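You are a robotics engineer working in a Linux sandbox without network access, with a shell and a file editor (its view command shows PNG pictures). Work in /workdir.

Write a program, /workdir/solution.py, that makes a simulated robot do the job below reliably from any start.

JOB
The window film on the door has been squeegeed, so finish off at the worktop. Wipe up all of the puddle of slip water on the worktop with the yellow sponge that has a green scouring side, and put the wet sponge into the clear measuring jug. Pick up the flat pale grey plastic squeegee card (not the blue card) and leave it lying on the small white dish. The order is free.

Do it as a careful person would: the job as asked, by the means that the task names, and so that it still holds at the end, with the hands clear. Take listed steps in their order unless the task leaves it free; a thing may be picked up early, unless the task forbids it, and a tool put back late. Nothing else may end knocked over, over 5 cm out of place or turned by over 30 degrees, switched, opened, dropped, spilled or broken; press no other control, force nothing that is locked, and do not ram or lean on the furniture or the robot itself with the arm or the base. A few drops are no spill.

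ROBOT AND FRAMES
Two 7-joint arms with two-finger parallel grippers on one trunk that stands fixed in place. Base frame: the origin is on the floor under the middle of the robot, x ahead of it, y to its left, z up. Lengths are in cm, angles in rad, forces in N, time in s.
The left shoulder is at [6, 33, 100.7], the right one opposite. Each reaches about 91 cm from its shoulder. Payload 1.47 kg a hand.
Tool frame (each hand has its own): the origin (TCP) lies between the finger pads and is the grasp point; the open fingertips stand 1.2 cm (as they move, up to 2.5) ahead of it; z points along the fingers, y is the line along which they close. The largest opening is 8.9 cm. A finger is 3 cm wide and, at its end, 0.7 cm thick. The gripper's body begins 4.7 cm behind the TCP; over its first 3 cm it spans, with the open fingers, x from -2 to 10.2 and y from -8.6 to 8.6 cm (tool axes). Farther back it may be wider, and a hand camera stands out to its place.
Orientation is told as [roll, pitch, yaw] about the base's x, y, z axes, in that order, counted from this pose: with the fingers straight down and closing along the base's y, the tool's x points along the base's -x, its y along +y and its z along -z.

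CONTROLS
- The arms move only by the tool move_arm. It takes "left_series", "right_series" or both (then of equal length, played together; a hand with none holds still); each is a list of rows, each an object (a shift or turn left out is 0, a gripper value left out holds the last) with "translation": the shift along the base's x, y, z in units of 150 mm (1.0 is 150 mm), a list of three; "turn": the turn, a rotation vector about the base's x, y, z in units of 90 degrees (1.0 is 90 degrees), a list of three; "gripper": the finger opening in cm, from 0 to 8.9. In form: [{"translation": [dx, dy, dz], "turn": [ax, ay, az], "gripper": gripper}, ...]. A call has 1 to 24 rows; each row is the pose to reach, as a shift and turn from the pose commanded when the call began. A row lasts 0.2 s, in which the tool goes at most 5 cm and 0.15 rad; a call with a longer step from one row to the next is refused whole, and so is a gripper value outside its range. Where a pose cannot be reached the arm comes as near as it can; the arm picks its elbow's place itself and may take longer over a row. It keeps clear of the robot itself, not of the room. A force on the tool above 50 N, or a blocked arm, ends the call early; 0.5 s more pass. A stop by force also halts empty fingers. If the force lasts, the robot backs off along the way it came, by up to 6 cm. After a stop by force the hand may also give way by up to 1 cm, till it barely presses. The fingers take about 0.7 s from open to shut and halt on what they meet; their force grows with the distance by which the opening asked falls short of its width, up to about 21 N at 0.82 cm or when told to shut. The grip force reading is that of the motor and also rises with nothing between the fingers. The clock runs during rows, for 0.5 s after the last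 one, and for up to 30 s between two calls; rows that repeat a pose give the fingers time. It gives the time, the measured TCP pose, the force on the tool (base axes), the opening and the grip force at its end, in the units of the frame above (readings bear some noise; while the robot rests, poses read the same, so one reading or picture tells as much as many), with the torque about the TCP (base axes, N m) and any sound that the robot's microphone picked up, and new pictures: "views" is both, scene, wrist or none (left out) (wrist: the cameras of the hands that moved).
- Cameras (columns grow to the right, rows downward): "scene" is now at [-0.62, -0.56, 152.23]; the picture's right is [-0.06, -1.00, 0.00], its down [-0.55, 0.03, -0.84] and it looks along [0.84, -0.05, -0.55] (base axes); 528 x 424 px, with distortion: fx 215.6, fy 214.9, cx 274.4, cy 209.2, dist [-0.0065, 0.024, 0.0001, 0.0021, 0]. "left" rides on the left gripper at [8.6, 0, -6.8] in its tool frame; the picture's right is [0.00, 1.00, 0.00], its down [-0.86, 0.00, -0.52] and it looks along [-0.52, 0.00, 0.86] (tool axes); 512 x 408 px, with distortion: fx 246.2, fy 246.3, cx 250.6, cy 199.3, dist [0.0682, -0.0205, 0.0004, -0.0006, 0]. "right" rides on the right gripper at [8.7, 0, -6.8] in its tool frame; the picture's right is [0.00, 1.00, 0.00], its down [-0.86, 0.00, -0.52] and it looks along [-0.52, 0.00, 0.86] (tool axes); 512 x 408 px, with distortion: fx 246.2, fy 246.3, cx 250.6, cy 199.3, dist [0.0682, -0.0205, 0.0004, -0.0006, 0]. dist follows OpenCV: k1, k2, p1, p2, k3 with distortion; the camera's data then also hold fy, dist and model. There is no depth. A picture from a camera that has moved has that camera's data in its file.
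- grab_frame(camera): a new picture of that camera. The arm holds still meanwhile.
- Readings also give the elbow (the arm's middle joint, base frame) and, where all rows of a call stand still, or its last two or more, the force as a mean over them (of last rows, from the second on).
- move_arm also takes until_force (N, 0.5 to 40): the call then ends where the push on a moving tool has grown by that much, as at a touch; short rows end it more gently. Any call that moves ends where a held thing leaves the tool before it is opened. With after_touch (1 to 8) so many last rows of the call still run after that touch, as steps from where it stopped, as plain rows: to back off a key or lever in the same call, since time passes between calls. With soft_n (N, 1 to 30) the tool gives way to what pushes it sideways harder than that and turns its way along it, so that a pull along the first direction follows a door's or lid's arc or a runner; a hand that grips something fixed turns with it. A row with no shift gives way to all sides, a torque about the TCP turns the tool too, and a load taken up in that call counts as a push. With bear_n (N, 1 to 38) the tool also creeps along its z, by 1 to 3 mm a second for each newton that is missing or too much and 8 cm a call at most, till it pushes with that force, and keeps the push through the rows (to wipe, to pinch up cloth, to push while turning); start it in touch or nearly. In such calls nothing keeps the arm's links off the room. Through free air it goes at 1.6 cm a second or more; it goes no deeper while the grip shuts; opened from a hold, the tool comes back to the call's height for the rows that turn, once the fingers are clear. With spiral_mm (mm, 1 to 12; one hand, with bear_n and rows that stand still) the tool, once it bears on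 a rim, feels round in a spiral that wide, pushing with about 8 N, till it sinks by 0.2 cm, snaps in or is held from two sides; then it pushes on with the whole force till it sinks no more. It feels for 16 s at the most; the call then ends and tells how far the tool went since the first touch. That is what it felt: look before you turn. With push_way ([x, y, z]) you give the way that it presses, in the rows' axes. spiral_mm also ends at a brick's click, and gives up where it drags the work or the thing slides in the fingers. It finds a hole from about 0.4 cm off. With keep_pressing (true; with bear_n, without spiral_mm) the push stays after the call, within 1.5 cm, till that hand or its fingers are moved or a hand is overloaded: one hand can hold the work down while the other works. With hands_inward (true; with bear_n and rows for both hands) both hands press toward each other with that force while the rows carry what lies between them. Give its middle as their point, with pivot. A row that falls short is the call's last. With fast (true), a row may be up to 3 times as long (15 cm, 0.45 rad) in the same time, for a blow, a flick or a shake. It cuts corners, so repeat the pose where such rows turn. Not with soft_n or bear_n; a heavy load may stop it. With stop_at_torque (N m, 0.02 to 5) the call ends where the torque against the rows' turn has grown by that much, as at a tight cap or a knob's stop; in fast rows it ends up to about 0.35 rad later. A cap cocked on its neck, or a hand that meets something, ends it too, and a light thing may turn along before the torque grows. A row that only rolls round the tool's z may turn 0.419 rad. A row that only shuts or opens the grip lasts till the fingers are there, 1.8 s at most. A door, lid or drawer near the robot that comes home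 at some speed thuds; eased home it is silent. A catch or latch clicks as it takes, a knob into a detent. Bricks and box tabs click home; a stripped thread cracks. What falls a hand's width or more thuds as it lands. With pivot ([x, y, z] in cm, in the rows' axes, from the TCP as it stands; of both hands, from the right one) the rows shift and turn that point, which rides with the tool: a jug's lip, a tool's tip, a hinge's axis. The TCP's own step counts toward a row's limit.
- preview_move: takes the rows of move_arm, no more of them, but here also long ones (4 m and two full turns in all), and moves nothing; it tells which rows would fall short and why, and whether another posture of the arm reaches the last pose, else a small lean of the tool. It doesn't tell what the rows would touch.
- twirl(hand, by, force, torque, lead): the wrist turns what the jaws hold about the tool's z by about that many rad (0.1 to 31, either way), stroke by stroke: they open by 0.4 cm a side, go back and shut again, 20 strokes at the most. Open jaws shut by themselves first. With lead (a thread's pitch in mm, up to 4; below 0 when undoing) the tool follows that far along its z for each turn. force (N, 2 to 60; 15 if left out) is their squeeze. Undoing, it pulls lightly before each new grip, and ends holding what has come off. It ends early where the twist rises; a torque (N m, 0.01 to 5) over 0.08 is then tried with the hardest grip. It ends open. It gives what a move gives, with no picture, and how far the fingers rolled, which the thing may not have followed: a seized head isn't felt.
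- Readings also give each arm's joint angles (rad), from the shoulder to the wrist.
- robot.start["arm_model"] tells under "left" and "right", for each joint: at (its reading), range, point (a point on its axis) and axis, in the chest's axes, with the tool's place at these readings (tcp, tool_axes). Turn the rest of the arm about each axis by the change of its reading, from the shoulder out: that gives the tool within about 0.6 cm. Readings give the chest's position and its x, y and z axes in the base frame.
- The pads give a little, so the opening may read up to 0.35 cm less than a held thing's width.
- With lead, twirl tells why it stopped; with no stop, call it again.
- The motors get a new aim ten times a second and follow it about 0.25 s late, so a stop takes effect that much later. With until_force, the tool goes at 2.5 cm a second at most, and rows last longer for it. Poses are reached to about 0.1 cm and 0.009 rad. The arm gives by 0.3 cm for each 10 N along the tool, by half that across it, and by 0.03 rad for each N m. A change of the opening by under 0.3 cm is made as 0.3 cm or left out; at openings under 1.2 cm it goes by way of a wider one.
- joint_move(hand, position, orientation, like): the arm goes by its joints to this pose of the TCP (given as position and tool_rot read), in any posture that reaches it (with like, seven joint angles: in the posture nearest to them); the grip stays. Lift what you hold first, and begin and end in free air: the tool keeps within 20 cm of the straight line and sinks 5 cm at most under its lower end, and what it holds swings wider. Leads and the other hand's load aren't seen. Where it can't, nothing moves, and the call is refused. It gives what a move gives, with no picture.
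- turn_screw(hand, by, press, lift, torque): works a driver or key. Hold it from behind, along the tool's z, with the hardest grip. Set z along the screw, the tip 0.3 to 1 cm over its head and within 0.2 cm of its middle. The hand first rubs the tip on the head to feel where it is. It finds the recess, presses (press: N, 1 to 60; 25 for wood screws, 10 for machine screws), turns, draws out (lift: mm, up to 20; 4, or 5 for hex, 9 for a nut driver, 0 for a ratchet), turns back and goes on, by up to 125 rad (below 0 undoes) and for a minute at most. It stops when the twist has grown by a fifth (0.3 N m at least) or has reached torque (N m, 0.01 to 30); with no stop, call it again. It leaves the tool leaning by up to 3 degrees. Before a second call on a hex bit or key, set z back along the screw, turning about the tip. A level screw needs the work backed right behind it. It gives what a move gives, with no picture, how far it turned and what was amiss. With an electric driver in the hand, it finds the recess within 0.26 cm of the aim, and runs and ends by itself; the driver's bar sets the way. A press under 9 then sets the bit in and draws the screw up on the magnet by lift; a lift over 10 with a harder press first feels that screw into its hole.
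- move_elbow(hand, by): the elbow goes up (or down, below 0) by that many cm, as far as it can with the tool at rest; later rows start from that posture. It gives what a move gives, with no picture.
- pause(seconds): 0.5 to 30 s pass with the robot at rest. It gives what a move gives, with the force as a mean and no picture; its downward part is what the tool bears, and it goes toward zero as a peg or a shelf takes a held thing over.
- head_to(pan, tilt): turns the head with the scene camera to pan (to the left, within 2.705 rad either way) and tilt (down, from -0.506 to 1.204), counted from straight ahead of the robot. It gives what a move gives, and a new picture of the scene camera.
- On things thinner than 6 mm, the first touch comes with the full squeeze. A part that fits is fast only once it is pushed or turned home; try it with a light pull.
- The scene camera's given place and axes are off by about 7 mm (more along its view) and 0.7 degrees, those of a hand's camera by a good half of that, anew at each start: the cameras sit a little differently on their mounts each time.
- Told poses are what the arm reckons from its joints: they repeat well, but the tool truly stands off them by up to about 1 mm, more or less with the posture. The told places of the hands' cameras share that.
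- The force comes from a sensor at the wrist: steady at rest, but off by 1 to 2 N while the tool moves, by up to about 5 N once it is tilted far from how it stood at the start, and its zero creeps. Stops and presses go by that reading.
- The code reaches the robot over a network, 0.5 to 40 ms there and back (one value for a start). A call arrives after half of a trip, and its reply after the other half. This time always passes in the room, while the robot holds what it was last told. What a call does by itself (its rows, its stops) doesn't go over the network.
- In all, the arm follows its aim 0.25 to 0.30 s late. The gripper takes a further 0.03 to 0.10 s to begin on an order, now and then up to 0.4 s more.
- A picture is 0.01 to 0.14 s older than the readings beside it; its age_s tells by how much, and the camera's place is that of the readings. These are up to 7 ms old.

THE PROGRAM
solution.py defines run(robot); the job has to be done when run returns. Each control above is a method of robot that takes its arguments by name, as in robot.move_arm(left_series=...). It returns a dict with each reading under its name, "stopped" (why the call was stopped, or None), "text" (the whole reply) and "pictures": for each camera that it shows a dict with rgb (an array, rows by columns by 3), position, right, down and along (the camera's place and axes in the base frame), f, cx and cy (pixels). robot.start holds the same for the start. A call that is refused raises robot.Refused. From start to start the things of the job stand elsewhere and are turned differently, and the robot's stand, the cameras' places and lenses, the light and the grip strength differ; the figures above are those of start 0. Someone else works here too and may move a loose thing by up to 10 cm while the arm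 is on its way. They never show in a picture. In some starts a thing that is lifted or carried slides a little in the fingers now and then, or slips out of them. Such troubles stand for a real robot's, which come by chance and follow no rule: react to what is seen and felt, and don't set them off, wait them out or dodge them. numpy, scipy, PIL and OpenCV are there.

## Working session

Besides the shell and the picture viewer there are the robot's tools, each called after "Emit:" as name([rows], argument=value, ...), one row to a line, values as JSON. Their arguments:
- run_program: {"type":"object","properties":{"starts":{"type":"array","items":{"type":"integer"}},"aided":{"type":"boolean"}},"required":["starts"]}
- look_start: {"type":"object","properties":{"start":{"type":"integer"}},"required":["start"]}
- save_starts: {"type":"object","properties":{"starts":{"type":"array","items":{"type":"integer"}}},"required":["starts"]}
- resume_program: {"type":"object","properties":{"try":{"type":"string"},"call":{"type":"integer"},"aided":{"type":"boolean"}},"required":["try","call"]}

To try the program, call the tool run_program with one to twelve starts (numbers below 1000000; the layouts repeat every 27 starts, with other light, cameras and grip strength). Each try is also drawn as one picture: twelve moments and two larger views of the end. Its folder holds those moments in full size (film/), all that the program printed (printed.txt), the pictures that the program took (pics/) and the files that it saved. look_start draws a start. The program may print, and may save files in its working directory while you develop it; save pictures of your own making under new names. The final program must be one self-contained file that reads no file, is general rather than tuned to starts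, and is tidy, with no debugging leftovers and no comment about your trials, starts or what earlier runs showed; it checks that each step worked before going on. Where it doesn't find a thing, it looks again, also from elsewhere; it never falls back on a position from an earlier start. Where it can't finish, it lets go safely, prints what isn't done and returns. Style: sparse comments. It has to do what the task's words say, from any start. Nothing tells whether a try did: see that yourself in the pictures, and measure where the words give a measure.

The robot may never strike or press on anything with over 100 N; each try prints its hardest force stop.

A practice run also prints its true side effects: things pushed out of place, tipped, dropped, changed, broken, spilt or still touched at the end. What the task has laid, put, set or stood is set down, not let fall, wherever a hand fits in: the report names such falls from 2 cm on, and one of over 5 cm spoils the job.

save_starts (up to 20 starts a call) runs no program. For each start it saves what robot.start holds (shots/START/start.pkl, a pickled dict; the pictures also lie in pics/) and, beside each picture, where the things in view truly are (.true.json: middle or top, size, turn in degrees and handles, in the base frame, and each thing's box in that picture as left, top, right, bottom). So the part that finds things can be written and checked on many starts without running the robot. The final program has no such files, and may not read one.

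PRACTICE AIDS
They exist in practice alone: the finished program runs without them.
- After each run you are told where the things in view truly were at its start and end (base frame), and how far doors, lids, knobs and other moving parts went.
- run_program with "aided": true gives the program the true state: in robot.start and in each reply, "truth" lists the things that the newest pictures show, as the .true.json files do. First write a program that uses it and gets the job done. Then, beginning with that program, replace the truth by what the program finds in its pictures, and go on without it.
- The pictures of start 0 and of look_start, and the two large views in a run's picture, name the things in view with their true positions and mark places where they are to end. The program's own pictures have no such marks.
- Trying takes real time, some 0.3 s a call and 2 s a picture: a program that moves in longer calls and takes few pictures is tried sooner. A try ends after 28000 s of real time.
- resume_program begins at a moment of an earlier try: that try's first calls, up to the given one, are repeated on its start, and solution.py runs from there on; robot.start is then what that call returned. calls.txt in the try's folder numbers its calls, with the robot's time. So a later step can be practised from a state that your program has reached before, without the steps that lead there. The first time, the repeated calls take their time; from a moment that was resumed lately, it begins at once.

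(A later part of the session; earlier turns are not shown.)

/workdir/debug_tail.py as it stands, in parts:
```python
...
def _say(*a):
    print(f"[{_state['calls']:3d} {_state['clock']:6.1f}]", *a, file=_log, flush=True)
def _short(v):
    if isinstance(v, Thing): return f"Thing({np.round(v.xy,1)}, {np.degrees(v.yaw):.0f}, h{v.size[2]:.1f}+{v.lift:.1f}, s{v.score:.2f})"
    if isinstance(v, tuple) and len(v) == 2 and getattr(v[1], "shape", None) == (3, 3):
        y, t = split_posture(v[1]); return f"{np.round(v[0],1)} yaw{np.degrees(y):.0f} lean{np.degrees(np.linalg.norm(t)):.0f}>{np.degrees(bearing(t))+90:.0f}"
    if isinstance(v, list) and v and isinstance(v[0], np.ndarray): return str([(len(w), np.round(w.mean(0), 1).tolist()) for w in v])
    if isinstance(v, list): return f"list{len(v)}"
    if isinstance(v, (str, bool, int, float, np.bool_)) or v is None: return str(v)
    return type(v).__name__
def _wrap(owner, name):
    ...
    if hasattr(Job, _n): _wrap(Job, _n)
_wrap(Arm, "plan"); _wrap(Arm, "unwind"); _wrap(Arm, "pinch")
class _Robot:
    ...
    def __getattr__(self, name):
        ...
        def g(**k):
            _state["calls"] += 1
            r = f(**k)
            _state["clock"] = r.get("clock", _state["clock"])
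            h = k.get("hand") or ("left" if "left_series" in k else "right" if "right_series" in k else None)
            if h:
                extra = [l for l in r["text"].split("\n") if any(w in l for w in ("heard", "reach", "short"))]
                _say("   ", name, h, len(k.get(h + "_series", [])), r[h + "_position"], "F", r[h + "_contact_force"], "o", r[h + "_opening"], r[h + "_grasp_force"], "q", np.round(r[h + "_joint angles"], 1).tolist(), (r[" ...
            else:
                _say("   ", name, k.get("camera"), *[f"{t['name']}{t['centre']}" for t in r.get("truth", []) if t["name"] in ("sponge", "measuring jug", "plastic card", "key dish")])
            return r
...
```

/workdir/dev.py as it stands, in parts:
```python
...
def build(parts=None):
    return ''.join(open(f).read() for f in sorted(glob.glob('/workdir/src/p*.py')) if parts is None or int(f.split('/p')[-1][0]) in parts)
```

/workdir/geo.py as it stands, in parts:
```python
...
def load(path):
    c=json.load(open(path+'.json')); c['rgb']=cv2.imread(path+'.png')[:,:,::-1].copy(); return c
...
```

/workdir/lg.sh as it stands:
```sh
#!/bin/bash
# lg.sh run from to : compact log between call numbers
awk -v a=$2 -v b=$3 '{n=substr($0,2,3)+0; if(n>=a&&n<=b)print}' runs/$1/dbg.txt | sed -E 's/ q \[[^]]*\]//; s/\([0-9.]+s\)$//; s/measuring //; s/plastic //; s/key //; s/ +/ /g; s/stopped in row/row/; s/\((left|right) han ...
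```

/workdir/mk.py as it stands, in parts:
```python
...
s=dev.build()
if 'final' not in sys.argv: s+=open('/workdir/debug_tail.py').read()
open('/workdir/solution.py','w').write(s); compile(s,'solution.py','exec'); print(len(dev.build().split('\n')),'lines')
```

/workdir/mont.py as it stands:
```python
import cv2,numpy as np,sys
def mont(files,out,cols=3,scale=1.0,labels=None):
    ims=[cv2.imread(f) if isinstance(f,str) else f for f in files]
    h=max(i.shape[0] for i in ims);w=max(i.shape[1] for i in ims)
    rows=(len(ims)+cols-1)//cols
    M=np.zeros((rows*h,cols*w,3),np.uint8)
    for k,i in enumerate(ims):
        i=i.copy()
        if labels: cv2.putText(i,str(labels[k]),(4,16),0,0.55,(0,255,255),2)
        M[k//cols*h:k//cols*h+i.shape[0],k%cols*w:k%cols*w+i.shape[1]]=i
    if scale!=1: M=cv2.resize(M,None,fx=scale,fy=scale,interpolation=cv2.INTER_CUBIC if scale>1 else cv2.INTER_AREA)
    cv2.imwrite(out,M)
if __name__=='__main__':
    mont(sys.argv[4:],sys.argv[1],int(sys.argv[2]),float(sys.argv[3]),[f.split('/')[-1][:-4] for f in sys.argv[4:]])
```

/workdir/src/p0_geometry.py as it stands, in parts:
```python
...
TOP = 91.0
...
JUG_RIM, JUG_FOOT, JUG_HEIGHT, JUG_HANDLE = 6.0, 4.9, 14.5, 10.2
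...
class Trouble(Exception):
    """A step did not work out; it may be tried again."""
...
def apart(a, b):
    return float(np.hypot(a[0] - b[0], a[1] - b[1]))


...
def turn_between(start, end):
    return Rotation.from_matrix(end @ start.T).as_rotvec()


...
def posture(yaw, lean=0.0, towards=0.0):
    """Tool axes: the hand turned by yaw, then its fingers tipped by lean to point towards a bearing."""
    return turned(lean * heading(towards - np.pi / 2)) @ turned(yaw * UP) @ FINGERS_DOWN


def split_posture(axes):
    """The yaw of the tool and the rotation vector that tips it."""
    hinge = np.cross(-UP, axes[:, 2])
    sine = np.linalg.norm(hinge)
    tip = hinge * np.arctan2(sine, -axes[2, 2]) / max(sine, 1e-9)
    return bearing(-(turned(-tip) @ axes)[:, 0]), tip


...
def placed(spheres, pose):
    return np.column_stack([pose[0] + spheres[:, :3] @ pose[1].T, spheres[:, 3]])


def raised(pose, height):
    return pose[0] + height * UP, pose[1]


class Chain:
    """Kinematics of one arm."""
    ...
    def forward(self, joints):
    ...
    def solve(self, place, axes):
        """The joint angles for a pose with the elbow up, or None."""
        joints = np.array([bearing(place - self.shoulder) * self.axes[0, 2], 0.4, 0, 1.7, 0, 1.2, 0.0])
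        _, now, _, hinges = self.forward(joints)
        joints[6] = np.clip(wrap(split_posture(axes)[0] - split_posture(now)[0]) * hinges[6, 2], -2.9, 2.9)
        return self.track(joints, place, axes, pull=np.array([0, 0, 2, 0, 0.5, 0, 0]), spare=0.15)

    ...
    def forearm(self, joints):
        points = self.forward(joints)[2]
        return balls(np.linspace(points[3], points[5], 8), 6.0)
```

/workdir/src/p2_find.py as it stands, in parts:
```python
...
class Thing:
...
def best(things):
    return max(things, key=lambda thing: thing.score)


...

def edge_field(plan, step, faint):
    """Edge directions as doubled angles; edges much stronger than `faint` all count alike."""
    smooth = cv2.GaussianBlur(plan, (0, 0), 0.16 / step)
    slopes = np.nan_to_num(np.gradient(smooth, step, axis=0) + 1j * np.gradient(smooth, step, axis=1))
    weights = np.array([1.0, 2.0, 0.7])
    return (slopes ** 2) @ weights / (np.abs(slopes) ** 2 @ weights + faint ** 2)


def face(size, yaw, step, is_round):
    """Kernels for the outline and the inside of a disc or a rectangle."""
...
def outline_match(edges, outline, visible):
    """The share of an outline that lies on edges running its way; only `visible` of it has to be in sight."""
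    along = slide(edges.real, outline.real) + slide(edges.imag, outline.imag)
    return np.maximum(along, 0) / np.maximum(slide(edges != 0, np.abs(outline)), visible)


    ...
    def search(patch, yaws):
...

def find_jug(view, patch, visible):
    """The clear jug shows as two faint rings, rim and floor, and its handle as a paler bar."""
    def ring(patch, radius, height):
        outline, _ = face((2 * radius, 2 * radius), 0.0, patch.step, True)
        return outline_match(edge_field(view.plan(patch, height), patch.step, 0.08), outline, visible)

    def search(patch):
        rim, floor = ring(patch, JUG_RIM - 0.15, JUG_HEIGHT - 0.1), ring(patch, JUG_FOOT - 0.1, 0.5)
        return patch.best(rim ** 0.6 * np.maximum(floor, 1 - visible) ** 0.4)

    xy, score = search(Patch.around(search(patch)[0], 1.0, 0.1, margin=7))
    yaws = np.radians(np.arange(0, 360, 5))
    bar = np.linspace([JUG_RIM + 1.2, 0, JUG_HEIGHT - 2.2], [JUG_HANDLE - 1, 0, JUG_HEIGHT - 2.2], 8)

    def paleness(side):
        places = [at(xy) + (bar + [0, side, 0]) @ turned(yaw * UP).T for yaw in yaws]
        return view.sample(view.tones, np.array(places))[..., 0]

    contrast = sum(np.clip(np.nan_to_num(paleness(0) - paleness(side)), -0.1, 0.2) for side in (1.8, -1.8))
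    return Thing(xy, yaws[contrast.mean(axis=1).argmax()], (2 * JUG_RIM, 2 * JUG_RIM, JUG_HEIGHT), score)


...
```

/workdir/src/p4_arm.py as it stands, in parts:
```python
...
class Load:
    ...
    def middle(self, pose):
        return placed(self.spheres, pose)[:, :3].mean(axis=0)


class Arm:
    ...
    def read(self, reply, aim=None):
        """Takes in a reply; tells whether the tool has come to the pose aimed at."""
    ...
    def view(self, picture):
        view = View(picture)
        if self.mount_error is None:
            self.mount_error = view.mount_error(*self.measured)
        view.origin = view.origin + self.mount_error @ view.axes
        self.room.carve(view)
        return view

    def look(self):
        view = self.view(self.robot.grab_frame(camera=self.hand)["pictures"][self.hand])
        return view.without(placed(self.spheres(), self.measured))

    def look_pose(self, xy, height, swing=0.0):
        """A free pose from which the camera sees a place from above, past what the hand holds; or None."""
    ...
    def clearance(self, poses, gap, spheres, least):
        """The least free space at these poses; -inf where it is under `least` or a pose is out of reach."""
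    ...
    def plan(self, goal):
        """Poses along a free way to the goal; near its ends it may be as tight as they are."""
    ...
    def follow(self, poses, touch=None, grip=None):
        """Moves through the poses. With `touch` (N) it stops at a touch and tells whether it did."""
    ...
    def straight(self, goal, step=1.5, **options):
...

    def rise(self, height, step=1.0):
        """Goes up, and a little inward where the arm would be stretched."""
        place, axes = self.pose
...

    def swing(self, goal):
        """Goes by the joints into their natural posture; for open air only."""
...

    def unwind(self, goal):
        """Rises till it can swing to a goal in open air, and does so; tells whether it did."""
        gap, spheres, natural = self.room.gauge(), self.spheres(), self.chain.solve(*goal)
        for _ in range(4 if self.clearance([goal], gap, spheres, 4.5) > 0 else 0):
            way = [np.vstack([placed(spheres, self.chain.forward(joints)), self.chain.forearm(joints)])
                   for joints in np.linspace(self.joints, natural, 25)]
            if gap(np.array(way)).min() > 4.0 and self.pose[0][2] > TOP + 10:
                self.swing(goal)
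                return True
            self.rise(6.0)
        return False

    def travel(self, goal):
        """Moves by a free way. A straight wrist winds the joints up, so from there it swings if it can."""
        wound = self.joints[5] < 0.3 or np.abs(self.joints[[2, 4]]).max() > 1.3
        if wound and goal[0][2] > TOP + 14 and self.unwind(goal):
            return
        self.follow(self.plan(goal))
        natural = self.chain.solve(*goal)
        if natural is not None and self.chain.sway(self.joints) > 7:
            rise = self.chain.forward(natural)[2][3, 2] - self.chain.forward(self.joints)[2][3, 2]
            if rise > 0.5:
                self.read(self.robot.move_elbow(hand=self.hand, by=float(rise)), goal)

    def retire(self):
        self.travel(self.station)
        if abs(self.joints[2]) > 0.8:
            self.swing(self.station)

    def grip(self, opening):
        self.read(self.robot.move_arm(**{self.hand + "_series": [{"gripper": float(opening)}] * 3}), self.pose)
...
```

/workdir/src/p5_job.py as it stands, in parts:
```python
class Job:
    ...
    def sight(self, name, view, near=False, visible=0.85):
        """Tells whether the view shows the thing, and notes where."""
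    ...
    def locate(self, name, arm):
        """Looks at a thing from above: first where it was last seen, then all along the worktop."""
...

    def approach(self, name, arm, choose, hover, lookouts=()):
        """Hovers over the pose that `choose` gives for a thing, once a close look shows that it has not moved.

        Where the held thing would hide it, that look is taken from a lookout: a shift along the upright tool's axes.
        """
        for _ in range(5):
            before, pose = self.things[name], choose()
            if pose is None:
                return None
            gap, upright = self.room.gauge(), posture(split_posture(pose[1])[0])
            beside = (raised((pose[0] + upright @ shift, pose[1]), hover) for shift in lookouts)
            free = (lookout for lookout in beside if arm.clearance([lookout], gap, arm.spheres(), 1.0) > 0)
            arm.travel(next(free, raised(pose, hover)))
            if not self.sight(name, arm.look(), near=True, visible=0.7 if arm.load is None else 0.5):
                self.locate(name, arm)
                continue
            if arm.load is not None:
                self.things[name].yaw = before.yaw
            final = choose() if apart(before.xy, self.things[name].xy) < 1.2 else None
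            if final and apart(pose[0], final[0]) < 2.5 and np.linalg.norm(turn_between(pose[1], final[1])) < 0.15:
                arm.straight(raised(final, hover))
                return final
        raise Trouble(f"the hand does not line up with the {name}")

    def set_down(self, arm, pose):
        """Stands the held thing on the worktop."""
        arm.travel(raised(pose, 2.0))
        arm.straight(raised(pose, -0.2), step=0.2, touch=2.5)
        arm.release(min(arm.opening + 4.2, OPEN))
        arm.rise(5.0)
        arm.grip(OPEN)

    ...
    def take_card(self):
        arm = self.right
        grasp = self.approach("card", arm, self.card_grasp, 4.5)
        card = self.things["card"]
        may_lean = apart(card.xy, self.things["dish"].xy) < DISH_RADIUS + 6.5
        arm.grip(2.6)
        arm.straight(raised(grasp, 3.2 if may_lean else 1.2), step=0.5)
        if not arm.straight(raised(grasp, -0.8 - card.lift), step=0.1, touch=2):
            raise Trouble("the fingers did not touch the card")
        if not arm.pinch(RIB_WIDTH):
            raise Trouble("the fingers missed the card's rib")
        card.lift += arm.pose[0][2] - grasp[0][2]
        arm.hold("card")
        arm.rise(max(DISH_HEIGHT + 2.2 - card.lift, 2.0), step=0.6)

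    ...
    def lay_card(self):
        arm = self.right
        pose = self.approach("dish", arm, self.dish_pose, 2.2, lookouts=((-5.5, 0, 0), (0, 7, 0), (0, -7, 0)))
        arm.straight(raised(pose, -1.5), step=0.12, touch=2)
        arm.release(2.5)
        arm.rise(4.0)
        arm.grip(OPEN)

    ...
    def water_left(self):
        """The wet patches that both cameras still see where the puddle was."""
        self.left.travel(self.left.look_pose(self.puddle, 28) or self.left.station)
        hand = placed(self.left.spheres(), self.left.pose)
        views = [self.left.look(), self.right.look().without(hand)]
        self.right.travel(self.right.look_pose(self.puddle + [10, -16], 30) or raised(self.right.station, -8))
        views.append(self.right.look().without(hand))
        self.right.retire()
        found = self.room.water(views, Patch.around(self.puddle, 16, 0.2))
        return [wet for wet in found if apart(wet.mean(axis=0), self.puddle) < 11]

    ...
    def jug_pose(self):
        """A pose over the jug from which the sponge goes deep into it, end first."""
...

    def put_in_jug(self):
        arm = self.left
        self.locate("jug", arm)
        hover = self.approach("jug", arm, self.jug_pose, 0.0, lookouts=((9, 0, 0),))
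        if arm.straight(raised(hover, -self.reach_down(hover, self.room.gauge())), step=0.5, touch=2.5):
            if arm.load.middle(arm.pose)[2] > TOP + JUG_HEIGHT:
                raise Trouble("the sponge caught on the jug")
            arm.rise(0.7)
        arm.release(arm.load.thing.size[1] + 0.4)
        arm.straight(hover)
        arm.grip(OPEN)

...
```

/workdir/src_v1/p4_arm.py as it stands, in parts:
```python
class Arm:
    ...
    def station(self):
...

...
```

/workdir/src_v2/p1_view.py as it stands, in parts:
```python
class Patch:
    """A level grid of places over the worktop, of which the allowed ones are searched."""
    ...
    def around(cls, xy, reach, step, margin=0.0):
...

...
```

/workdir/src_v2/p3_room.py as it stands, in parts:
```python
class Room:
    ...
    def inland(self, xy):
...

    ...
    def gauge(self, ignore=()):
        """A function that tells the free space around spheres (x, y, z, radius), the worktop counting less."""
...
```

```bash
cd /workdir && python3 rep.py 020 4 | cut -c1-330; echo; ./lg.sh 020_start66 44 62 | head -50; echo; ./lg.sh 020_start65 6 36 | head -60
```

```text
64 Not done: the sponge is not in the jug. [221  531.5] fetch0 wipe1 elb2 J3=1.9 | 74:!the hand does not line up with the jug; 96:!the hand does not line up with the jug; 118:!the hand does not line up with the jug; 140:!the hand does not line up with the jug
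65 Not done: the card is not on the dish; the puddle is not all wiped up; the spong [335  734.5] fetch0 wipe9 elb4 J3=2.9 | 39:!the hand does not line up with the dish; 59:!the hand does not line up with the dish; 79:!the hand does not line up with the dish; 99:!the hand does not line up with the dish
66 Not done: the sponge is not in the jug. [281  662.3] fetch1 wipe1 elb5 J3=1.2 | 91:!the hand does not line up with the jug; 114:!the hand does not line up with the jug; 136:!the hand does not line up with the jug; 158:!the hand does not line up with the jug
69 Not done: the sponge is not in the jug. [275  664.5] fetch1 wipe1 elb3 J3=1.4 | 86:!the hand does not line up with the jug; 108:!the hand does not line up with the jug; 130:!the hand does not line up with the jug; 152:!the hand does not line up with the jug
70 Not done: the card is not on the dish; the sponge is not in the jug. [434  901.3] fetch0 wipe1 elb1 J3=1.0 | 35:!the hand does not line up with the dish; 55:!the hand does not line up with the dish; 75:!the hand does not line up with the dish; 95:!the hand does not line up with the dish
71 Not done: the sponge is not in the jug. [276  673.6] fetch1 wipe1 elb1 J3=1.1 | 90:!the hand does not line up with the jug; 112:!the hand does not line up with the jug; 134:!the hand does not line up with the jug; 156:!the hand does not line up with the jug
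73 Not done: the puddle is not all wiped up; the sponge is not in the jug. [160  441.1] fetch0 wipe9 elb1 J3=1.4 | 21:dish moved 8.0; 52:!it found no way there; nothing moved; 63:!it found no way there; nothing moved; 74:!it found no way there; nothing moved

44 pic left sponge[55.9, 7.1, 92.6] jug[74.4, 23.3, 98.2] card[57.2, -19.9, 93.7] dish[57.6, -20.0, 92.2]
44 sponge 0.7 -> Thing([55.8 7.2], 153, h3.2+0.0, s0.90) 
44 wiping_grasp -> [53.1 8.6 94.3] yaw153 lean52>-27 
45 left 2 [52.98, 8.65, 99.26] F [-0.6, 0.2, 0.9] o 8.88 0.0 
46 left 10 [52.99, 8.65, 94.24] F [-0.5, 0.2, 1.1] o 8.88 0.1 
47 left 3 [52.97, 8.65, 94.4] F [-1.4, 0.6, 3.9] o 4.76 5.1 
48 left 4 [53.02, 8.63, 96.29] F [-0.1, 0.3, 1.0] o 4.72 4.2 
48 take_sponge -> None 
49 left 6 [62.48, 4.95, 96.27] F [-0.3, -0.4, 1.3] o 4.72 4.0 
50 left 17 [62.45, 4.85, 94.38] F [-1.2, 0.2, 3.6] o 4.76 5.1 row 17 : touch
51 left 23 [64.74, 3.4, 94.29] F [-1.1, -1.4, 4.3] o 4.76 4.8 
52 left 23 [64.7, 3.32, 94.24] F [-1.3, -1.5, 4.0] o 4.76 4.6 
53 left 23 [63.86, 1.81, 94.29] F [-1.3, -1.5, 3.7] o 4.76 4.8 
54 left 23 [63.87, 1.84, 94.24] F [-1.2, -1.8, 4.0] o 4.76 5.2 
55 left 23 [62.91, 0.31, 94.26] F [-1.1, -1.8, 4.0] o 4.76 4.8 
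56 left 23 [62.91, 0.3, 94.23] F [-1.3, -1.5, 4.2] o 4.76 5.5 
57 left 5 [64.71, 3.37, 94.25] F [-1.5, -1.8, 4.1] o 4.76 5.2 
58 left 5 [64.82, 3.55, 96.6] F [-0.2, 0.0, 1.2] o 4.72 4.3 
58 wipe ndarray -> None 
59 left 8 [64.8, 3.51, 102.62] F [0.2, 0.0, 0.8] o 4.72 3.8 
60 left 8 [64.74, 3.46, 108.58] F [-0.5, 0.0, 0.7] o 4.72 3.9 
61 left 8 [64.8, 3.54, 114.59] F [-0.1, -0.1, 0.7] o 4.72 3.7 
62 left 8 [64.83, 3.58, 120.56] F [-0.1, 0.1, 1.0] o 4.72 4.2 
62 unwind [ 56.4 22.1 108. ] yaw150 lean52>-30 -> False 

6 pic right sponge[60.6, 15.6, 92.6] jug[58.8, 41.4, 98.2] card[68.6, -35.8, 91.3] dish[67.7, -49.9, 92.2]
6 card 0.85 -> Thing([ 68.4 -35.6], 13, h0.3+0.0, s0.94) 
6 dish 0.85 -> Thing([ 67.6 -49.7], 0, h2.3+0.0, s0.99) 
6 card_is_on_dish -> False 
6 card_grasp -> [ 68.2 -34.6 93.8] yaw-167 lean0>90 
7 right 10 [68.13, -34.61, 98.29] F [0.0, -0.1, 0.1] o 8.89 0.0 
8 pic right sponge[60.6, 15.6, 92.6] jug[58.8, 41.4, 98.2] card[68.6, -35.8, 91.3] dish[67.7, -49.9, 92.2]
8 card 0.7 -> Thing([ 68.4 -35.7], 13, h0.3+0.0, s0.95) 
8 card_grasp -> [ 68.2 -34.7 93.8] yaw-167 lean0>90 
9 right 2 [68.19, -34.74, 98.26] F [-0.2, -0.1, 0.2] o 8.89 0.0 
10 right 3 [68.19, -34.74, 98.25] F [-0.1, -0.1, 0.2] o 2.55 0.0 
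11 right 8 [68.15, -34.74, 95.03] F [0.1, 0.0, 0.3] o 2.55 0.1 
12 right 22 [68.17, -34.75, 94.03] F [-0.4, 0.2, 0.9] o 2.55 0.1 row 13 : touch
13 right 3 [68.17, -34.75, 94.04] F [-0.2, 0.0, 0.6] o 1.29 0.2 
14 right 3 [68.17, -34.75, 94.04] F [-0.2, 0.1, 0.3] o 0.8 0.9 
15 right 3 [68.17, -34.75, 94.05] F [-0.3, 0.2, 0.3] o 1.29 0.0 
16 right 3 [68.17, -34.75, 94.05] F [-0.2, 0.2, 0.5] o 0.8 0.2 
17 right 3 [68.17, -34.75, 94.05] F [-0.2, 0.1, 0.2] o 1.29 0.1 
18 right 3 [68.17, -34.75, 94.05] F [-0.3, 0.0, 0.3] o 0.8 4.3 
18 pinch 0.8 -> True 
19 right 9 [68.24, -34.74, 98.42] F [0.2, -0.1, -0.1] o 0.8 5.1 
19 take_card -> None 
19 dish_pose -> [ 67.4 -48.7 96.2] yaw-167 lean0>148 
20 right 9 [61.96, -50.0, 98.42] F [0.0, 0.0, -0.1] o 0.8 4.9 
21 pic right sponge[60.6, 15.6, 92.6] jug[58.8, 41.4, 98.2] card[62.3, -50.7, 95.7] dish[67.7, -49.9, 92.2]
21 dish 0.5 -> Thing([ 67.4 -49.8], 0, h2.3+0.0, s0.51) 
22 right 13 [56.88, -30.18, 118.59] F [0.7, -0.9, -0.1] o 0.8 5.2 
23 pic right sponge[60.6, 15.6, 92.6] jug[58.8, 41.4, 98.2] card[58.3, -31.4, 116.5] dish[67.7, -49.9, 92.2]
23 dish 0.85 -> Thing([ 67.8 -49.9], 0, h2.3+0.0, s0.82) 
23 dish_pose -> [ 67.6 -48.9 96.2] yaw-167 lean0>148 
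24 right 13 [62.2, -50.2, 98.38] F [0.1, 0.2, 0.1] o 0.8 4.8 
25 pic right sponge[60.6, 15.6, 92.6] jug[58.8, 41.4, 98.2] card[62.6, -50.9, 95.7] dish[67.7, -49.9, 92.2]
25 dish 0.5 -> Thing([ 67.4 -49.8], 0, h2.3+0.0, s0.54) 
26 right 13 [57.12, -30.34, 118.56] F [0.8, -0.8, 0.0] o 0.8 5.1 
27 pic right sponge[60.6, 15.6, 92.6] jug[58.8, 41.4, 98.2] card[58.6, -31.6, 116.4] dish[67.7, -49.9, 92.2]
27 dish 0.85 -> Thing([ 67.7 -49.8], 0, h2.3+0.0, s0.81) 
27 dish_pose -> [ 67.5 -48.8 96.2] yaw-167 lean0>148 
28 right 13 [62.05, -50.16, 98.38] F [0.0, 0.3, 0.0] o 0.8 5.2 
29 pic right sponge[60.6, 15.6, 92.6] jug[58.8, 41.4, 98.2] card[62.4, -50.9, 95.6] dish[67.7, -49.9, 92.2]
29 dish 0.5 -> Thing([ 67.4 -49.8], 0, h2.3+0.0, s0.52) 
30 right 13 [56.99, -30.24, 118.57] F [0.9, -1.0, 0.4] o 0.8 4.4 
31 pic right sponge[60.6, 15.6, 92.6] jug[58.8, 41.4, 98.2] card[58.5, -31.4, 116.4] dish[67.7, -49.9, 92.2]
31 dish 0.85 -> Thing([ 67.7 -49.8], 0, h2.3+0.0, s0.82) 
31 dish_pose -> [ 67.5 -48.8 96.2] yaw-167 lean0>148 
32 right 13 [62.12, -50.11, 98.35] F [0.0, 0.0, 0.0] o 0.8 5.0 
33 pic right sponge[60.6, 15.6, 92.6] jug[58.8, 41.4, 98.2] card[62.5, -50.8, 95.6] dish[67.7, -49.9, 92.2]
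33 dish 0.5 -> Thing([ 67.4 -49.8], 0, h2.3+0.0, s0.52) 
34 right 13 [57.01, -30.28, 118.51] F [0.8, -0.9, 0.1] o 0.8 5.1 
35 pic right sponge[60.6, 15.6, 92.6] jug[58.8, 41.4, 98.2] card[58.5, -31.5, 116.4] dish[67.7, -49.9, 92.2]
35 dish 0.85 -> Thing([ 67.7 -49.8], 0, h2.3+0.0, s0.82) 
35 dish_pose -> [ 67.5 -48.8 96.2] yaw-167 lean0>148 
36 right 13 [62.07, -50.1, 98.41] F [0.1, -0.5, -0.4] o 0.8 4.6 
```

```bash
cd /workdir && ./lg.sh 020_start66 63 78 | head -40; ./lg.sh 020_start70 14 22 | head -24; ./lg.sh 020_start73 46 53 zzz| head -20;  grep -B3 -m2 "unwind.*RAISED" runs/020_start{73,65,64}/dbg.txt | sed -E 's/F \[[^]]*\]//; s/runs.020_start//; s/dbg.txt//' | cut -c1-170; ls runs/020_start66/pics runs/020_start65/pics runs/020_start70/pics | grep png | tr '\n' ' ' | cut -c1-2500
```

```text
63 left 11 [56.43, 22.1, 107.98] F [-0.1, 0.1, 0.8] o 4.72 3.7 
64 pic left sponge[59.4, 20.3, 105.8] jug[74.4, 23.3, 98.2] card[57.2, -19.9, 93.7] dish[57.6, -20.0, 92.2]
65 pic right sponge[59.4, 20.3, 105.8] jug[74.4, 23.3, 98.2] card[57.2, -19.9, 93.7] dish[57.6, -20.0, 92.2]
66 right 12 [67.3, -19.29, 110.52] F [-0.3, 0.0, 0.1] o 8.88 0.0 
67 pic right sponge[59.4, 20.3, 105.8] jug[74.4, 23.3, 98.2] card[57.2, -19.9, 93.7] dish[57.6, -20.0, 92.2]
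68 right 12 [49.89, -28.45, 129.04] F [-0.1, 0.1, 0.1] o 8.88 0.1 
68 water_left -> list0 
69 left 8 [57.32, 8.57, 118.45] F [-0.3, -0.1, 0.2] o 4.72 4.1 
70 move_elbow left 0 [57.32, 8.59, 118.44] F [-0.2, 0.0, 0.8] o 4.72 4.3 
71 pic left sponge[59.9, 8.1, 115.4] jug[74.4, 23.3, 98.2] card[57.2, -19.9, 93.7] dish[57.6, -20.0, 92.2]
71 jug 0.85 -> Thing([75. 22.2], 110, h14.5+0.0, s0.70) 
71 jug_pose -> [ 74.1 23. 115.7] yaw-40 lean29>-40 
72 left 23 [67.2, 28.78, 115.65] F [0.0, 0.0, 0.4] o 4.72 4.1 
73 pic left sponge[68.4, 27.7, 111.9] jug[74.4, 23.3, 98.2] card[57.2, -19.9, 93.7] dish[57.6, -20.0, 92.2]
73 jug 0.5 -> Thing([72.6 17.9], 255, h14.5+0.0, s0.45) 
74 left 23 [57.28, 8.73, 118.42] F [-0.2, 0.0, 0.5] o 4.72 3.5 
75 pic left sponge[59.9, 8.3, 115.4] jug[74.4, 23.3, 98.2] card[57.2, -19.9, 93.7] dish[57.6, -20.0, 92.2]
75 jug 0.85 -> Thing([75. 22.2], 110, h14.5+0.0, s0.71) 
75 jug_pose -> [ 74.1 23. 115.7] yaw-40 lean29>-40 
76 left 23 [67.24, 28.83, 115.59] F [-0.1, 0.1, 0.2] o 4.72 4.4 
77 pic left sponge[68.5, 27.8, 111.9] jug[74.4, 23.3, 98.2] card[57.2, -19.9, 93.7] dish[57.6, -20.0, 92.2]
77 jug 0.5 -> Thing([72.7 18. ], 255, h14.5+0.0, s0.45) 
78 left 23 [57.29, 8.73, 118.48] F [-0.2, -0.2, 0.5] o 4.72 3.8 
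14 right 3 [56.81, -15.62, 93.94] F [-0.1, 0.1, 0.6] o 0.81 1.3 
14 pinch 0.8 -> True 
15 right 9 [56.74, -15.6, 98.4] F [-0.1, 0.0, -0.1] o 0.81 1.5 
15 take_card -> None 
15 dish_pose -> [ 55.4 -33.8 96.2] yaw-133 lean0>-88 
16 right 12 [51.54, -37.91, 98.36] F [-0.2, 0.4, -0.1] o 0.81 1.1 
17 pic right sponge[58.6, 31.4, 92.6] jug[72.5, 51.5, 98.2] card[52.1, -38.4, 95.8] dish[56.0, -34.4, 92.2]
17 dish 0.5 -> Thing([ 55.9 -34.6], 0, h2.3+0.0, s0.50) 
18 right 12 [51.71, -56.28, 118.51] F [0.4, 0.1, 0.8] o 0.81 0.9 
19 pic right sponge[58.6, 31.4, 92.6] jug[72.5, 51.5, 98.2] card[53.3, -56.1, 116.4] dish[56.0, -34.4, 92.2]
19 dish 0.85 -> Thing([ 56.1 -34.1], 0, h2.3+0.0, s0.98) 
19 dish_pose -> [ 55.4 -33.4 96.2] yaw-133 lean0>-88 
20 right 13 [51.59, -37.42, 98.34] F [-0.3, 0.0, 0.2] o 0.81 1.6 
21 pic right sponge[58.6, 31.4, 92.6] jug[72.5, 51.5, 98.2] card[52.1, -37.9, 95.8] dish[56.0, -34.4, 92.2]
21 dish 0.5 -> Thing([ 55.9 -34.6], 0, h2.3+0.0, s0.51) 
22 right 12 [51.9, -55.97, 118.55] F [0.6, 0.2, 0.9] o 0.81 1.1 
46 left 23 [64.72, 0.98, 94.25] F [2.3, 2.9, 1.7] o 4.83 4.8 
47 left 23 [61.06, 2.13, 94.26] F [3.2, 2.5, 2.2] o 4.83 4.9 
48 left 23 [63.82, -0.6, 94.26] F [2.6, 2.4, 2.0] o 4.83 4.5 
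49 left 15 [64.21, 2.97, 94.26] F [1.0, -0.8, 2.4] o 4.83 5.3 
50 left 5 [64.33, 3.18, 96.58] F [1.8, 0.8, -1.5] o 4.81 4.2 
50 wipe ndarray -> None 
51 left 8 [64.32, 3.24, 102.63] F [2.2, 0.4, -1.1] o 4.81 4.3 
52 unwind [ 62.5 18.2 108.5] yaw149 lean34>-31 RAISED Refused('it found no way there; nothing moved')
52 water_left RAISED Refused('it found no way there; nothing moved')
52 back_off -> None 
52 plan [62.4 4.4 96.3] yaw149 lean52>-31 -> list3 
53 left 4 [62.35, 4.4, 96.2] F [2.5, 1.3, -1.3] o 4.81 4.1 
73/-[ 50  110.8]     move_arm left 5 [64.33, 3.18, 96.58]  o 4.81 4.2 q [0.2, 0.4, 0.5, 1.7, 2.2, -0.2, -2.2] 
73/-[ 50  110.8] wipe ndarray -> None (0.2s)
73/-[ 51  113.0]     move_arm left 8 [64.32, 3.24, 102.63]  o 4.81 4.3 q [-0.1, 0.5, 0.9, 1.6, 2.2, -0.5, -2.5] 
73/:[ 52  113.0] unwind [ 62.5  18.2 108.5] yaw149 lean34>-31 RAISED Refused('it found no way there; nothing moved')
--
73/-[ 61  149.1]     move_arm left 5 [64.31, 3.19, 96.75]  o 4.81 4.2 q [0.2, 0.4, 0.5, 1.7, 2.2, -0.2, -2.3] 
73/-[ 61  149.1] wipe ndarray -> None (0.2s)
73/-[ 62  151.3]     move_arm left 8 [64.29, 3.21, 102.77]  o 4.81 4.7 q [-0.1, 0.5, 0.9, 1.6, 2.3, -0.4, -2.5] 
73/:[ 63  151.3] unwind [ 62.5  18.2 108.5] yaw149 lean34>-31 RAISED Refused('it found no way there; nothing moved')
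--
65/-[227  405.5]     move_arm left 5 [64.23, 3.33, 96.5]  o 4.76 4.1 q [-2.4, -0.4, 2.6, 1.9, -1.4, -0.4, 1.4] 
65/-[227  405.5] wipe ndarray -> None (0.3s)
65/-[228  407.7]     move_arm left 8 [64.15, 3.28, 102.51]  o 4.76 4.2 q [-2.2, -0.4, 2.3, 1.6, -1.9, -0.5, 2.0] 
65/:[229  407.7] unwind [ 62.3  18.3 108.5] yaw149 lean34>-31 RAISED Refused('it found no way there; nothing moved')
--
65/-[238  444.1]     move_arm left 5 [64.25, 3.32, 96.52]  o 4.76 3.4 q [-2.3, -0.4, 2.5, 1.9, -1.5, -0.4, 1.5] 
65/-[238  444.1] wipe ndarray -> None (0.3s)
65/-[239  446.3]     move_arm left 8 [64.17, 3.36, 102.55]  o 4.76 4.0 q [-2.2, -0.5, 2.3, 1.6, -1.9, -0.5, 2.1] 
65/:[240  446.3] unwind [ 62.3  18.3 108.5] yaw149 lean34>-31 RAISED Refused('it found no way there; nothing moved')
--
64/-[208  507.2] jug 0.85 -> Thing([58.5 33.6], 330, h14.5+0.0, s0.72) (0.1s)
64/-[208  507.2] put_in_jug RAISED Trouble('the hand does not line up with the jug')
64/-[208  507.2] back_off -> None (0.0s)
64/:[209  507.2] unwind [ 55.   11.6 118.5] yaw-145 lean34>35 RAISED Refused('it found no way there; nothing moved')
64/-[209  507.2] put_in_jug RAISED Refused('it found no way there; nothing moved')
64/-[209  507.2] back_off -> None (0.0s)
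64/:[210  507.2] unwind [ 55.   11.6 118.5] yaw-145 lean34>35 RAISED Refused('it found no way there; nothing moved')
000_left.png 000_right.png 000_scene.png 002_left.png 005_right.png 007_right.png 010_right.png 026_right.png 029_right.png 031_right.png 034_right.png 036_right.png 039_right.png 041_right.png 044_right.png 046_right.png 049_right.png 051_right.png 054_right.png 056_right.png 059_right.png 061_right.png 064_right.png 066_right.png 069_right.png 071_right.png 074_right.png 076_right.png 079_right.png 081_right.png 084_right.png 086_right.png 089_right.png 091_right.png 094_right.png 096_right.png 098_right.png 101_right.png 103_right.png 105_right.png 108_right.png 110_right.png 112_right.png 115_right.png 117_right.png 119_right.png 122_right.png 124_right.png 126_right.png 129_right.png 131_right.png 133_right.png 136_right.png 138_right.png 140_right.png 143_right.png 145_right.png 148_right.png 151_right.png 153_right.png 155_right.png 157_right.png 160_right.png 162_right.png 164_right.png 166_right.png 169_right.png 171_right.png 173_right.png 175_right.png 178_right.png 181_right.png 183_right.png 185_right.png 188_right.png 190_right.png 192_right.png 194_right.png 196_right.png 199_right.png 201_right.png 203_right.png 205_right.png 207_right.png 210_right.png 212_right.png 214_right.png 216_right.png 218_right.png 222_right.png 224_right.png 226_right.png 228_right.png 230_right.png 233_right.png 235_right.png 237_right.png 246_left.png 248_left.png 250_left.png 000_left.png 000_right.png 000_scene.png 002_left.png 005_right.png 008_right.png 010_right.png 022_right.png 031_right.png 035_left.png 037_left.png 040_left.png 054_left.png 056_left.png 083_left.png 084_right.png 087_right.png 091_left.png 094_left.png 096_left.png 099_left.png 101_left.png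 104_left.png 106_left.png 109_left.png 111_left.png 114_left.png 116_left.png 118_left.png 121_left.png 123_left.png 125_left.png 128_left.png 130_left.png 132_left.png 135_left.png 137_left.png 139_left.png 143_left.png 145_left.png 147_left.png 149_left.png 152_left.png 154_left.png 156_left.png 159_left.png 161_left.png 163_left.png 166_left.png 168_left.png 170_left.png 172_left.png 175_left.png 177_left.png 179_left.png 181_left.png 184_left.png 186_left.png 188_left.png 190_left.png 193_left.png 195_left.png 197_left.png 199_left.png 201_left.png 205_left.png 207_left.png 209_left.png 211_left.png 214_left.png 216_left.png 218_left.png 220_left.png 222_left.png 225_left.png 227_left.png 229_left.png 231_left.png 233_left.png 236_left.png 238_left.png 240_left.png 242_left.png 244_left.png 246_
```

```bash
cd /workdir && python3 mont.py view/a.png 3 0.9 runs/020_start66/pics/091_left.png runs/020_start66/pics/094_left.png runs/020_start66/pics/083_left.png runs/020_start65/pics/026_right.png runs/020_start70/pics/$(ls runs/020_start70/pics | grep right.png | sed -n 5p) runs/020_start66/pics/022_right.png
```

```text
(no output)
```

View /workdir/view/a.png

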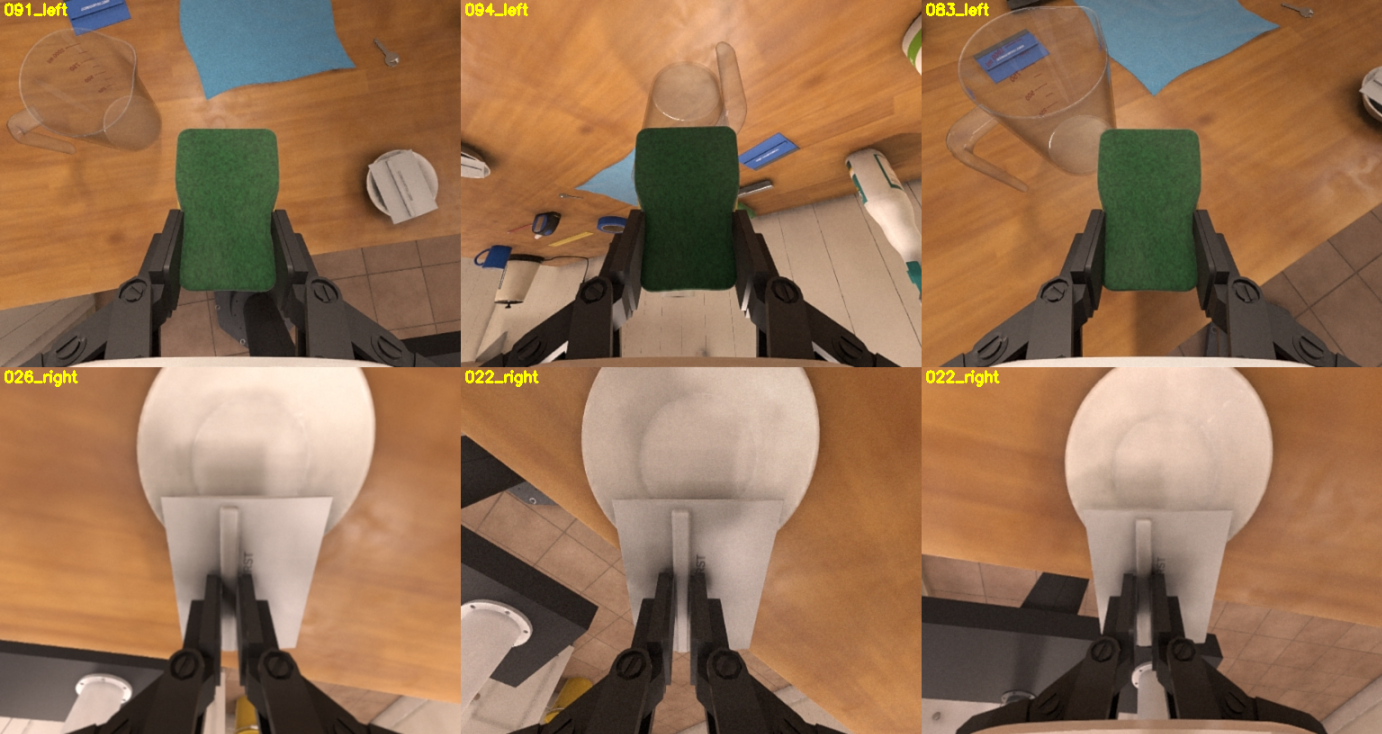

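```bash
cd /workdir && cat > t10.py <<'E'
import glob,re,pickle,numpy as np,dev
S={}; exec(dev.build(),S); globals().update({k:v for k,v in S.items() if not k.startswith('__')})
st=pickle.load(open('shots/0/start.pkl','rb')); ch=Chain(st,'left')
seen=set()
for d in sorted(glob.glob('runs/020_start*')):
    q=None;prev=None
    for l in open(d+'/dbg.txt'):
        m=re.search(r'(move_arm|move_elbow|joint_move) left .* q (\[[^]]*\])',l)
        if m: prev=q; q=np.array(eval(m[2]))
        m=re.search(r'unwind \[([^]]*)\] yaw(-?\d+) lean(\d+)>(-?\d+) (.*)',l)
        if m and q is not None and float(m[1].split()[1])>-10:
            P=np.array([float(x) for x in m[1].split()]); R=posture(*np.radians([int(m[i]) for i in (2,3,4)]))
            res=m[5][:8]; q0=prev if 'True' in res else q
            key=(d,res,tuple(P.round(-1)))
            if key in seen: continue
            seen.add(key)
            nat=ch.solve(P,R); W=np.array([ch.forward(j)[0] for j in np.linspace(q0,nat,30)])
            a,b=W[0],W[-1]; t=np.clip((W-a)@(b-a)/((b-a)@(b-a)),0,1); dv=np.linalg.norm(W-a-t[:,None]*(b-a),axis=1).max()
            print(d[-2:],res,q0,nat.round(1),'got',q if 'True' in res else '', 'z',a[2].round(),b[2].round(),'dev',dv.round(1),'sink',(min(a[2],b[2])-W[:,2].min()).round(1))
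E
python3 t10.py
```

```text
64 -> True  [-0.5  0.4  1.   2.  -1.2  0.1  0.8] [ 0.2 -0.  -0.   2.   0.3  0.7 -0.5] got [ 0.  -0.   0.2  2.   0.3  0.7 -0.5] z 101.0 108.0 dev 6.0 sink 1.4
64 -> False [-0.6  0.1  1.3  1.5 -0.7  1.5  1.4] [-0.3 -0.4 -0.   2.   0.4  1.2  2.2] got  z 120.0 116.0 dev 5.0 sink 3.0
64 RAISED R [-1.1 -0.2  1.6  1.6 -0.3  1.3  1.1] [ 0.6  0.   0.   1.5 -0.6  1.4  1.3] got  z 116.0 118.0 dev 3.1 sink 0.0
64 -> True  [-0.5 -0.1  1.2  2.   2.3 -0.5 -1.8] [ 0.1 -0.5 -0.   2.   0.   1.  -0. ] got [ 0.1 -0.5  0.   1.9  0.   1.  -0. ] z 107.0 129.0 dev 18.0 sink 0.0
65 RAISED R [-2.2 -0.4  2.3  1.6 -1.9 -0.5  2. ] [ 0.2 -0.  -0.   2.   0.3  0.7 -0.5] got  z 108.0 108.0 dev 24.8 sink 0.0
65 RAISED R [-2.1 -0.5  2.2  1.6 -1.9 -0.5  2. ] [ 0.5  0.   0.   1.6 -0.6  1.4  1.3] got  z 104.0 118.0 dev 26.9 sink 0.0
65 -> True  [-2.  -0.8  1.8  1.4 -1.9 -0.7  2.5] [ 0.1 -0.5 -0.   2.   0.   1.  -0. ] got [ 0.1 -0.5  0.   2.  -0.   1.   0. ] z 104.0 129.0 dev 30.0 sink 0.0
66 -> False [-0.4  0.1  0.9  1.7  0.   0.4 -0.1] [ 0.3 -0.3 -0.   2.4  0.9  0.3 -1.1] got  z 123.0 108.0 dev 2.3 sink 0.0
66 -> True  [ 0.8 -0.2 -0.4  2.4 -0.5 -0.   0.4] [ 0.1 -0.5 -0.   2.   0.   1.  -0. ] got [ 0.1 -0.5  0.   1.9  0.   1.   0. ] z 107.0 129.0 dev 5.7 sink 0.0
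69 -> True  [-0.4  0.3  0.8  2.  -1.   0.   0.7] [ 0.2 -0.  -0.   2.   0.3  0.7 -0.5] got [ 0.  -0.   0.2  2.   0.3  0.7 -0.5] z 104.0 108.0 dev 4.8 sink 0.3
69 -> True  [-0.7 -0.7  1.1  2.5  1.1  0.3 -0.5] [ 0.1 -0.5 -0.   2.   0.   1.  -0. ] got [ 0.1 -0.5 -0.   1.9  0.   1.  -0. ] z 104.0 129.0 dev 9.2 sink 0.0
70 -> True  [-0.7  0.3  1.   2.1 -1.1  0.   0.8] [ 0.1 -0.1 -0.   2.1  0.3  0.7 -0.5] got [ 0.1 -0.1 -0.   2.1  0.3  0.7 -0.5] z 101.0 108.0 dev 6.0 sink 0.8
70 -> True  [-0.2 -0.1  0.3  2.2 -1.1  0.4  1.4] [ 0.1 -0.5 -0.   2.   0.   1.  -0. ] got [ 0.1 -0.5 -0.   1.9 -0.   1.  -0. ] z 106.0 129.0 dev 4.4 sink 0.0
71 -> False [ 1.3  0.3 -1.1  1.5  0.6  0.6 -0.4] [ 0.2 -0.2 -0.   2.3  0.9  0.3 -1.1] got  z 124.0 108.0 dev 4.6 sink 0.0
71 -> True  [ 0.9 -0.3 -0.7  2.3  0.5  0.2 -0.7] [ 0.5  0.   0.   1.6 -0.2  0.9  0.4] got [ 0.7  0.  -0.2  1.6 -0.2  0.9  0.4] z 110.0 118.0 dev 0.7 sink 0.0
71 -> True  [ 0.7 -0.  -0.4  2.1  1.1  0.3 -1.2] [ 0.1 -0.5 -0.   2.   0.   1.  -0. ] got [ 0.1 -0.5  0.   1.9  0.   1.   0. ] z 106.0 129.0 dev 4.6 sink 0.0
73 RAISED R [-0.1  0.5  0.9  1.6  2.2 -0.5 -2.5] [ 0.2 -0.  -0.   2.   0.3  0.7 -0.5] got  z 100.0 108.0 dev 11.8 sink 0.0
73 RAISED R [-0.1  0.5  0.8  1.6  2.3 -0.4 -2.5] [ 0.5  0.1  0.   1.5 -0.6  1.4  1.3] got  z 98.0 118.0 dev 21.8 sink 0.0
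73 -> True  [-0.4  0.9  1.4  1.3  2.1 -0.8 -3. ] [ 0.1 -0.5 -0.   2.   0.   1.  -0. ] got [ 0.1 -0.5  0.   2.   0.   1.   0. ] z 102.0 129.0 dev 21.4 sink 0.0
```

```bash
cd /workdir && python3 - <<'E'
def sub(f, a, b):
    s=open(f).read(); assert s.count(a)==1, (f,a,s.count(a))
    open(f,'w').write(s.replace(a,b))
def cut(f, a, b, new):
    s=open(f).read(); i=s.index(a); k=s.index(b,i)
    open(f,'w').write(s[:i]+new+s[k:])
p2,a,j='src/p2_find.py','src/p4_arm.py','src/p5_job.py'
sub(p2,'def edge_field(plan, step, faint):','def edge_field(plan, step, faint, blur=0.16):')
sub(p2,'(0, 0), 0.16 / step)','(0, 0), blur / step)')
cut(p2,'def find_jug(','    xy, score = search(Patch','''def ring_match(view, patch, radius, height, visible, blur=0.16):
    outline, _ = face((2 * radius, 2 * radius), 0.0, patch.step, True)
    return outline_match(edge_field(view.plan(patch, height), patch.step, 0.08, blur), outline, visible)


def find_rim(view, xy):
    """The middle of the jug's rim, seen from just above it and past the held sponge."""
    patch = Patch.around(xy, 11.5, 0.1, margin=7)
    return patch.best(ring_match(view, patch, JUG_RIM - 0.12, JUG_HEIGHT - 0.1, 0.5, blur=0.08))[0]


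def find_jug(view, patch, visible):
    """The clear jug shows as two faint rings, rim and floor, and its handle as a paler bar."""
    def search(patch):
        rim = ring_match(view, patch, JUG_RIM - 0.15, JUG_HEIGHT - 0.1, visible)
        floor = ring_match(view, patch, JUG_FOOT - 0.1, 0.5, visible)
        return patch.best(rim ** 0.6 * np.maximum(floor, 0.15) ** 0.4)

''')
cut(a,'    def unwind(self','        natural = self.chain.solve(*goal)\n        if natural is not None and self.chain.sway','''    def unwind(self, goal):
        """Out of a straight or wound-up wrist: rises till it can swing to the goal, or else to its station."""
        gap, spheres = self.room.gauge(), self.spheres()
        for height, target in ((11, goal), (17, goal), (23, goal), (23, self.station), (30, self.station)):
            if self.joints[5] > 0.3 and np.abs(self.joints[[2, 4]]).max() < 1.3:
                return
            if self.pose[0][2] < TOP + height - 1:
                self.rise(TOP + height - self.pose[0][2])
            way = [np.vstack([placed(spheres, self.chain.forward(joints)), self.chain.forearm(joints)])
                   for joints in np.linspace(self.joints, self.chain.solve(*target), 25)]
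            if gap(np.array(way)).min() > 4.0:
                with suppress(self.robot.Refused):
                    return self.swing(target)

    def travel(self, goal):
        if goal[0][2] > TOP + 26:
            self.unwind(goal)
        if self.pose is not goal:
            self.follow(self.plan(goal))
''')
sub(a,'''        self.travel(self.station)
        if abs(self.joints[2]) > 0.8:
            self.swing(self.station)
''','''        self.travel(self.station)
        if abs(self.joints[2]) > 0.8:
            with suppress(self.robot.Refused):
                self.swing(self.station)
''')
cut(j,'    def approach(self','    def set_down(self','''    def lookout(self, arm, pose):
        """A pose near this one from which the camera sees past the held thing what lies under the hand."""
        gap = self.room.gauge()
        for shift in ((-5, 0, 0), (0, 7, 0), (0, -7, 0)) if arm.load else ():
            beside = pose[0] + posture(split_posture(pose[1])[0]) @ shift, pose[1]
            if self.room.inland(arm.load.middle(beside)) > 4 and arm.clearance([beside], gap, arm.spheres(), 1.0) > 0:
                return beside
        return pose

    def approach(self, name, arm, choose, hover):
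        """Hovers over the pose that `choose` gives for a thing, once a further look shows that it has not moved."""
        confirmed = False
        for _ in range(5):
            before, pose = self.things[name], choose()
            if pose is None:
                return None
            arm.travel(self.lookout(arm, raised(pose, hover)))
            if not self.sight(name, arm.look(), near=True, visible=0.35 if arm.load else 0.7) and not confirmed:
                self.locate(name, arm)
                confirmed = apart(before.xy, self.things[name].xy) < 1.0
                continue
            final = choose() if apart(before.xy, self.things[name].xy) < 1.2 else None
            if final and apart(pose[0], final[0]) < 2.5 and np.linalg.norm(turn_between(pose[1], final[1])) < 0.15:
                arm.straight(raised(final, hover))
                return final
        raise Trouble(f"the hand does not line up with the {name}")

''')
sub(j,', 2.2, lookouts=((-5.5, 0, 0), (0, 7, 0), (0, -7, 0)))',', 2.2)')
sub(j,'raised(pose, -1.5), step=0.12, touch=2)','raised(pose, -1.5), step=0.12, touch=3)')
sub(j,'step=0.1, touch=2):','step=0.1, touch=3.5):')
sub(j,'look_pose(self.puddle, 28)','look_pose(self.puddle, 38)')
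cut(j,'    def put_in_jug(self','        if arm.straight(raised(hover, -self.reach_down','''    def hover_over_jug(self):
        """Holds the sponge over the jug, once the rim is seen under it or two looks from afar agree."""
        arm, last = self.left, None
        for _ in range(4):
            self.locate("jug", arm)
            xy, hover = self.things["jug"].xy, self.jug_pose()
            arm.travel(hover)
            if last is not None and apart(last, xy) < 1.0 or apart(find_rim(arm.look(), xy), xy) < 1.0:
                return hover
            last = xy
        raise Trouble("the hand does not line up with the jug")

    def put_in_jug(self):
        arm, hover = self.left, self.hover_over_jug()
''')
d=open('debug_tail.py').read()
d=d.replace('_wrap(Arm, "pinch")','_wrap(Arm, "pinch"); _wrap(globals(), "find_rim")').replace('    if isinstance(v, list): return','    if isinstance(v, np.ndarray) and v.size < 4: return str(v.round(1))\n    if isinstance(v, list): return')
d=d.replace('''            r = f(**k)
''','''            try: r = f(**k)
            except self._r.Refused as e:
                _say("   ", name, "REFUSED", str(e)[:80]); raise
''')
open('debug_tail.py','w').write(d)
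E
python3 mk.py
```

```text
1153 lines
```

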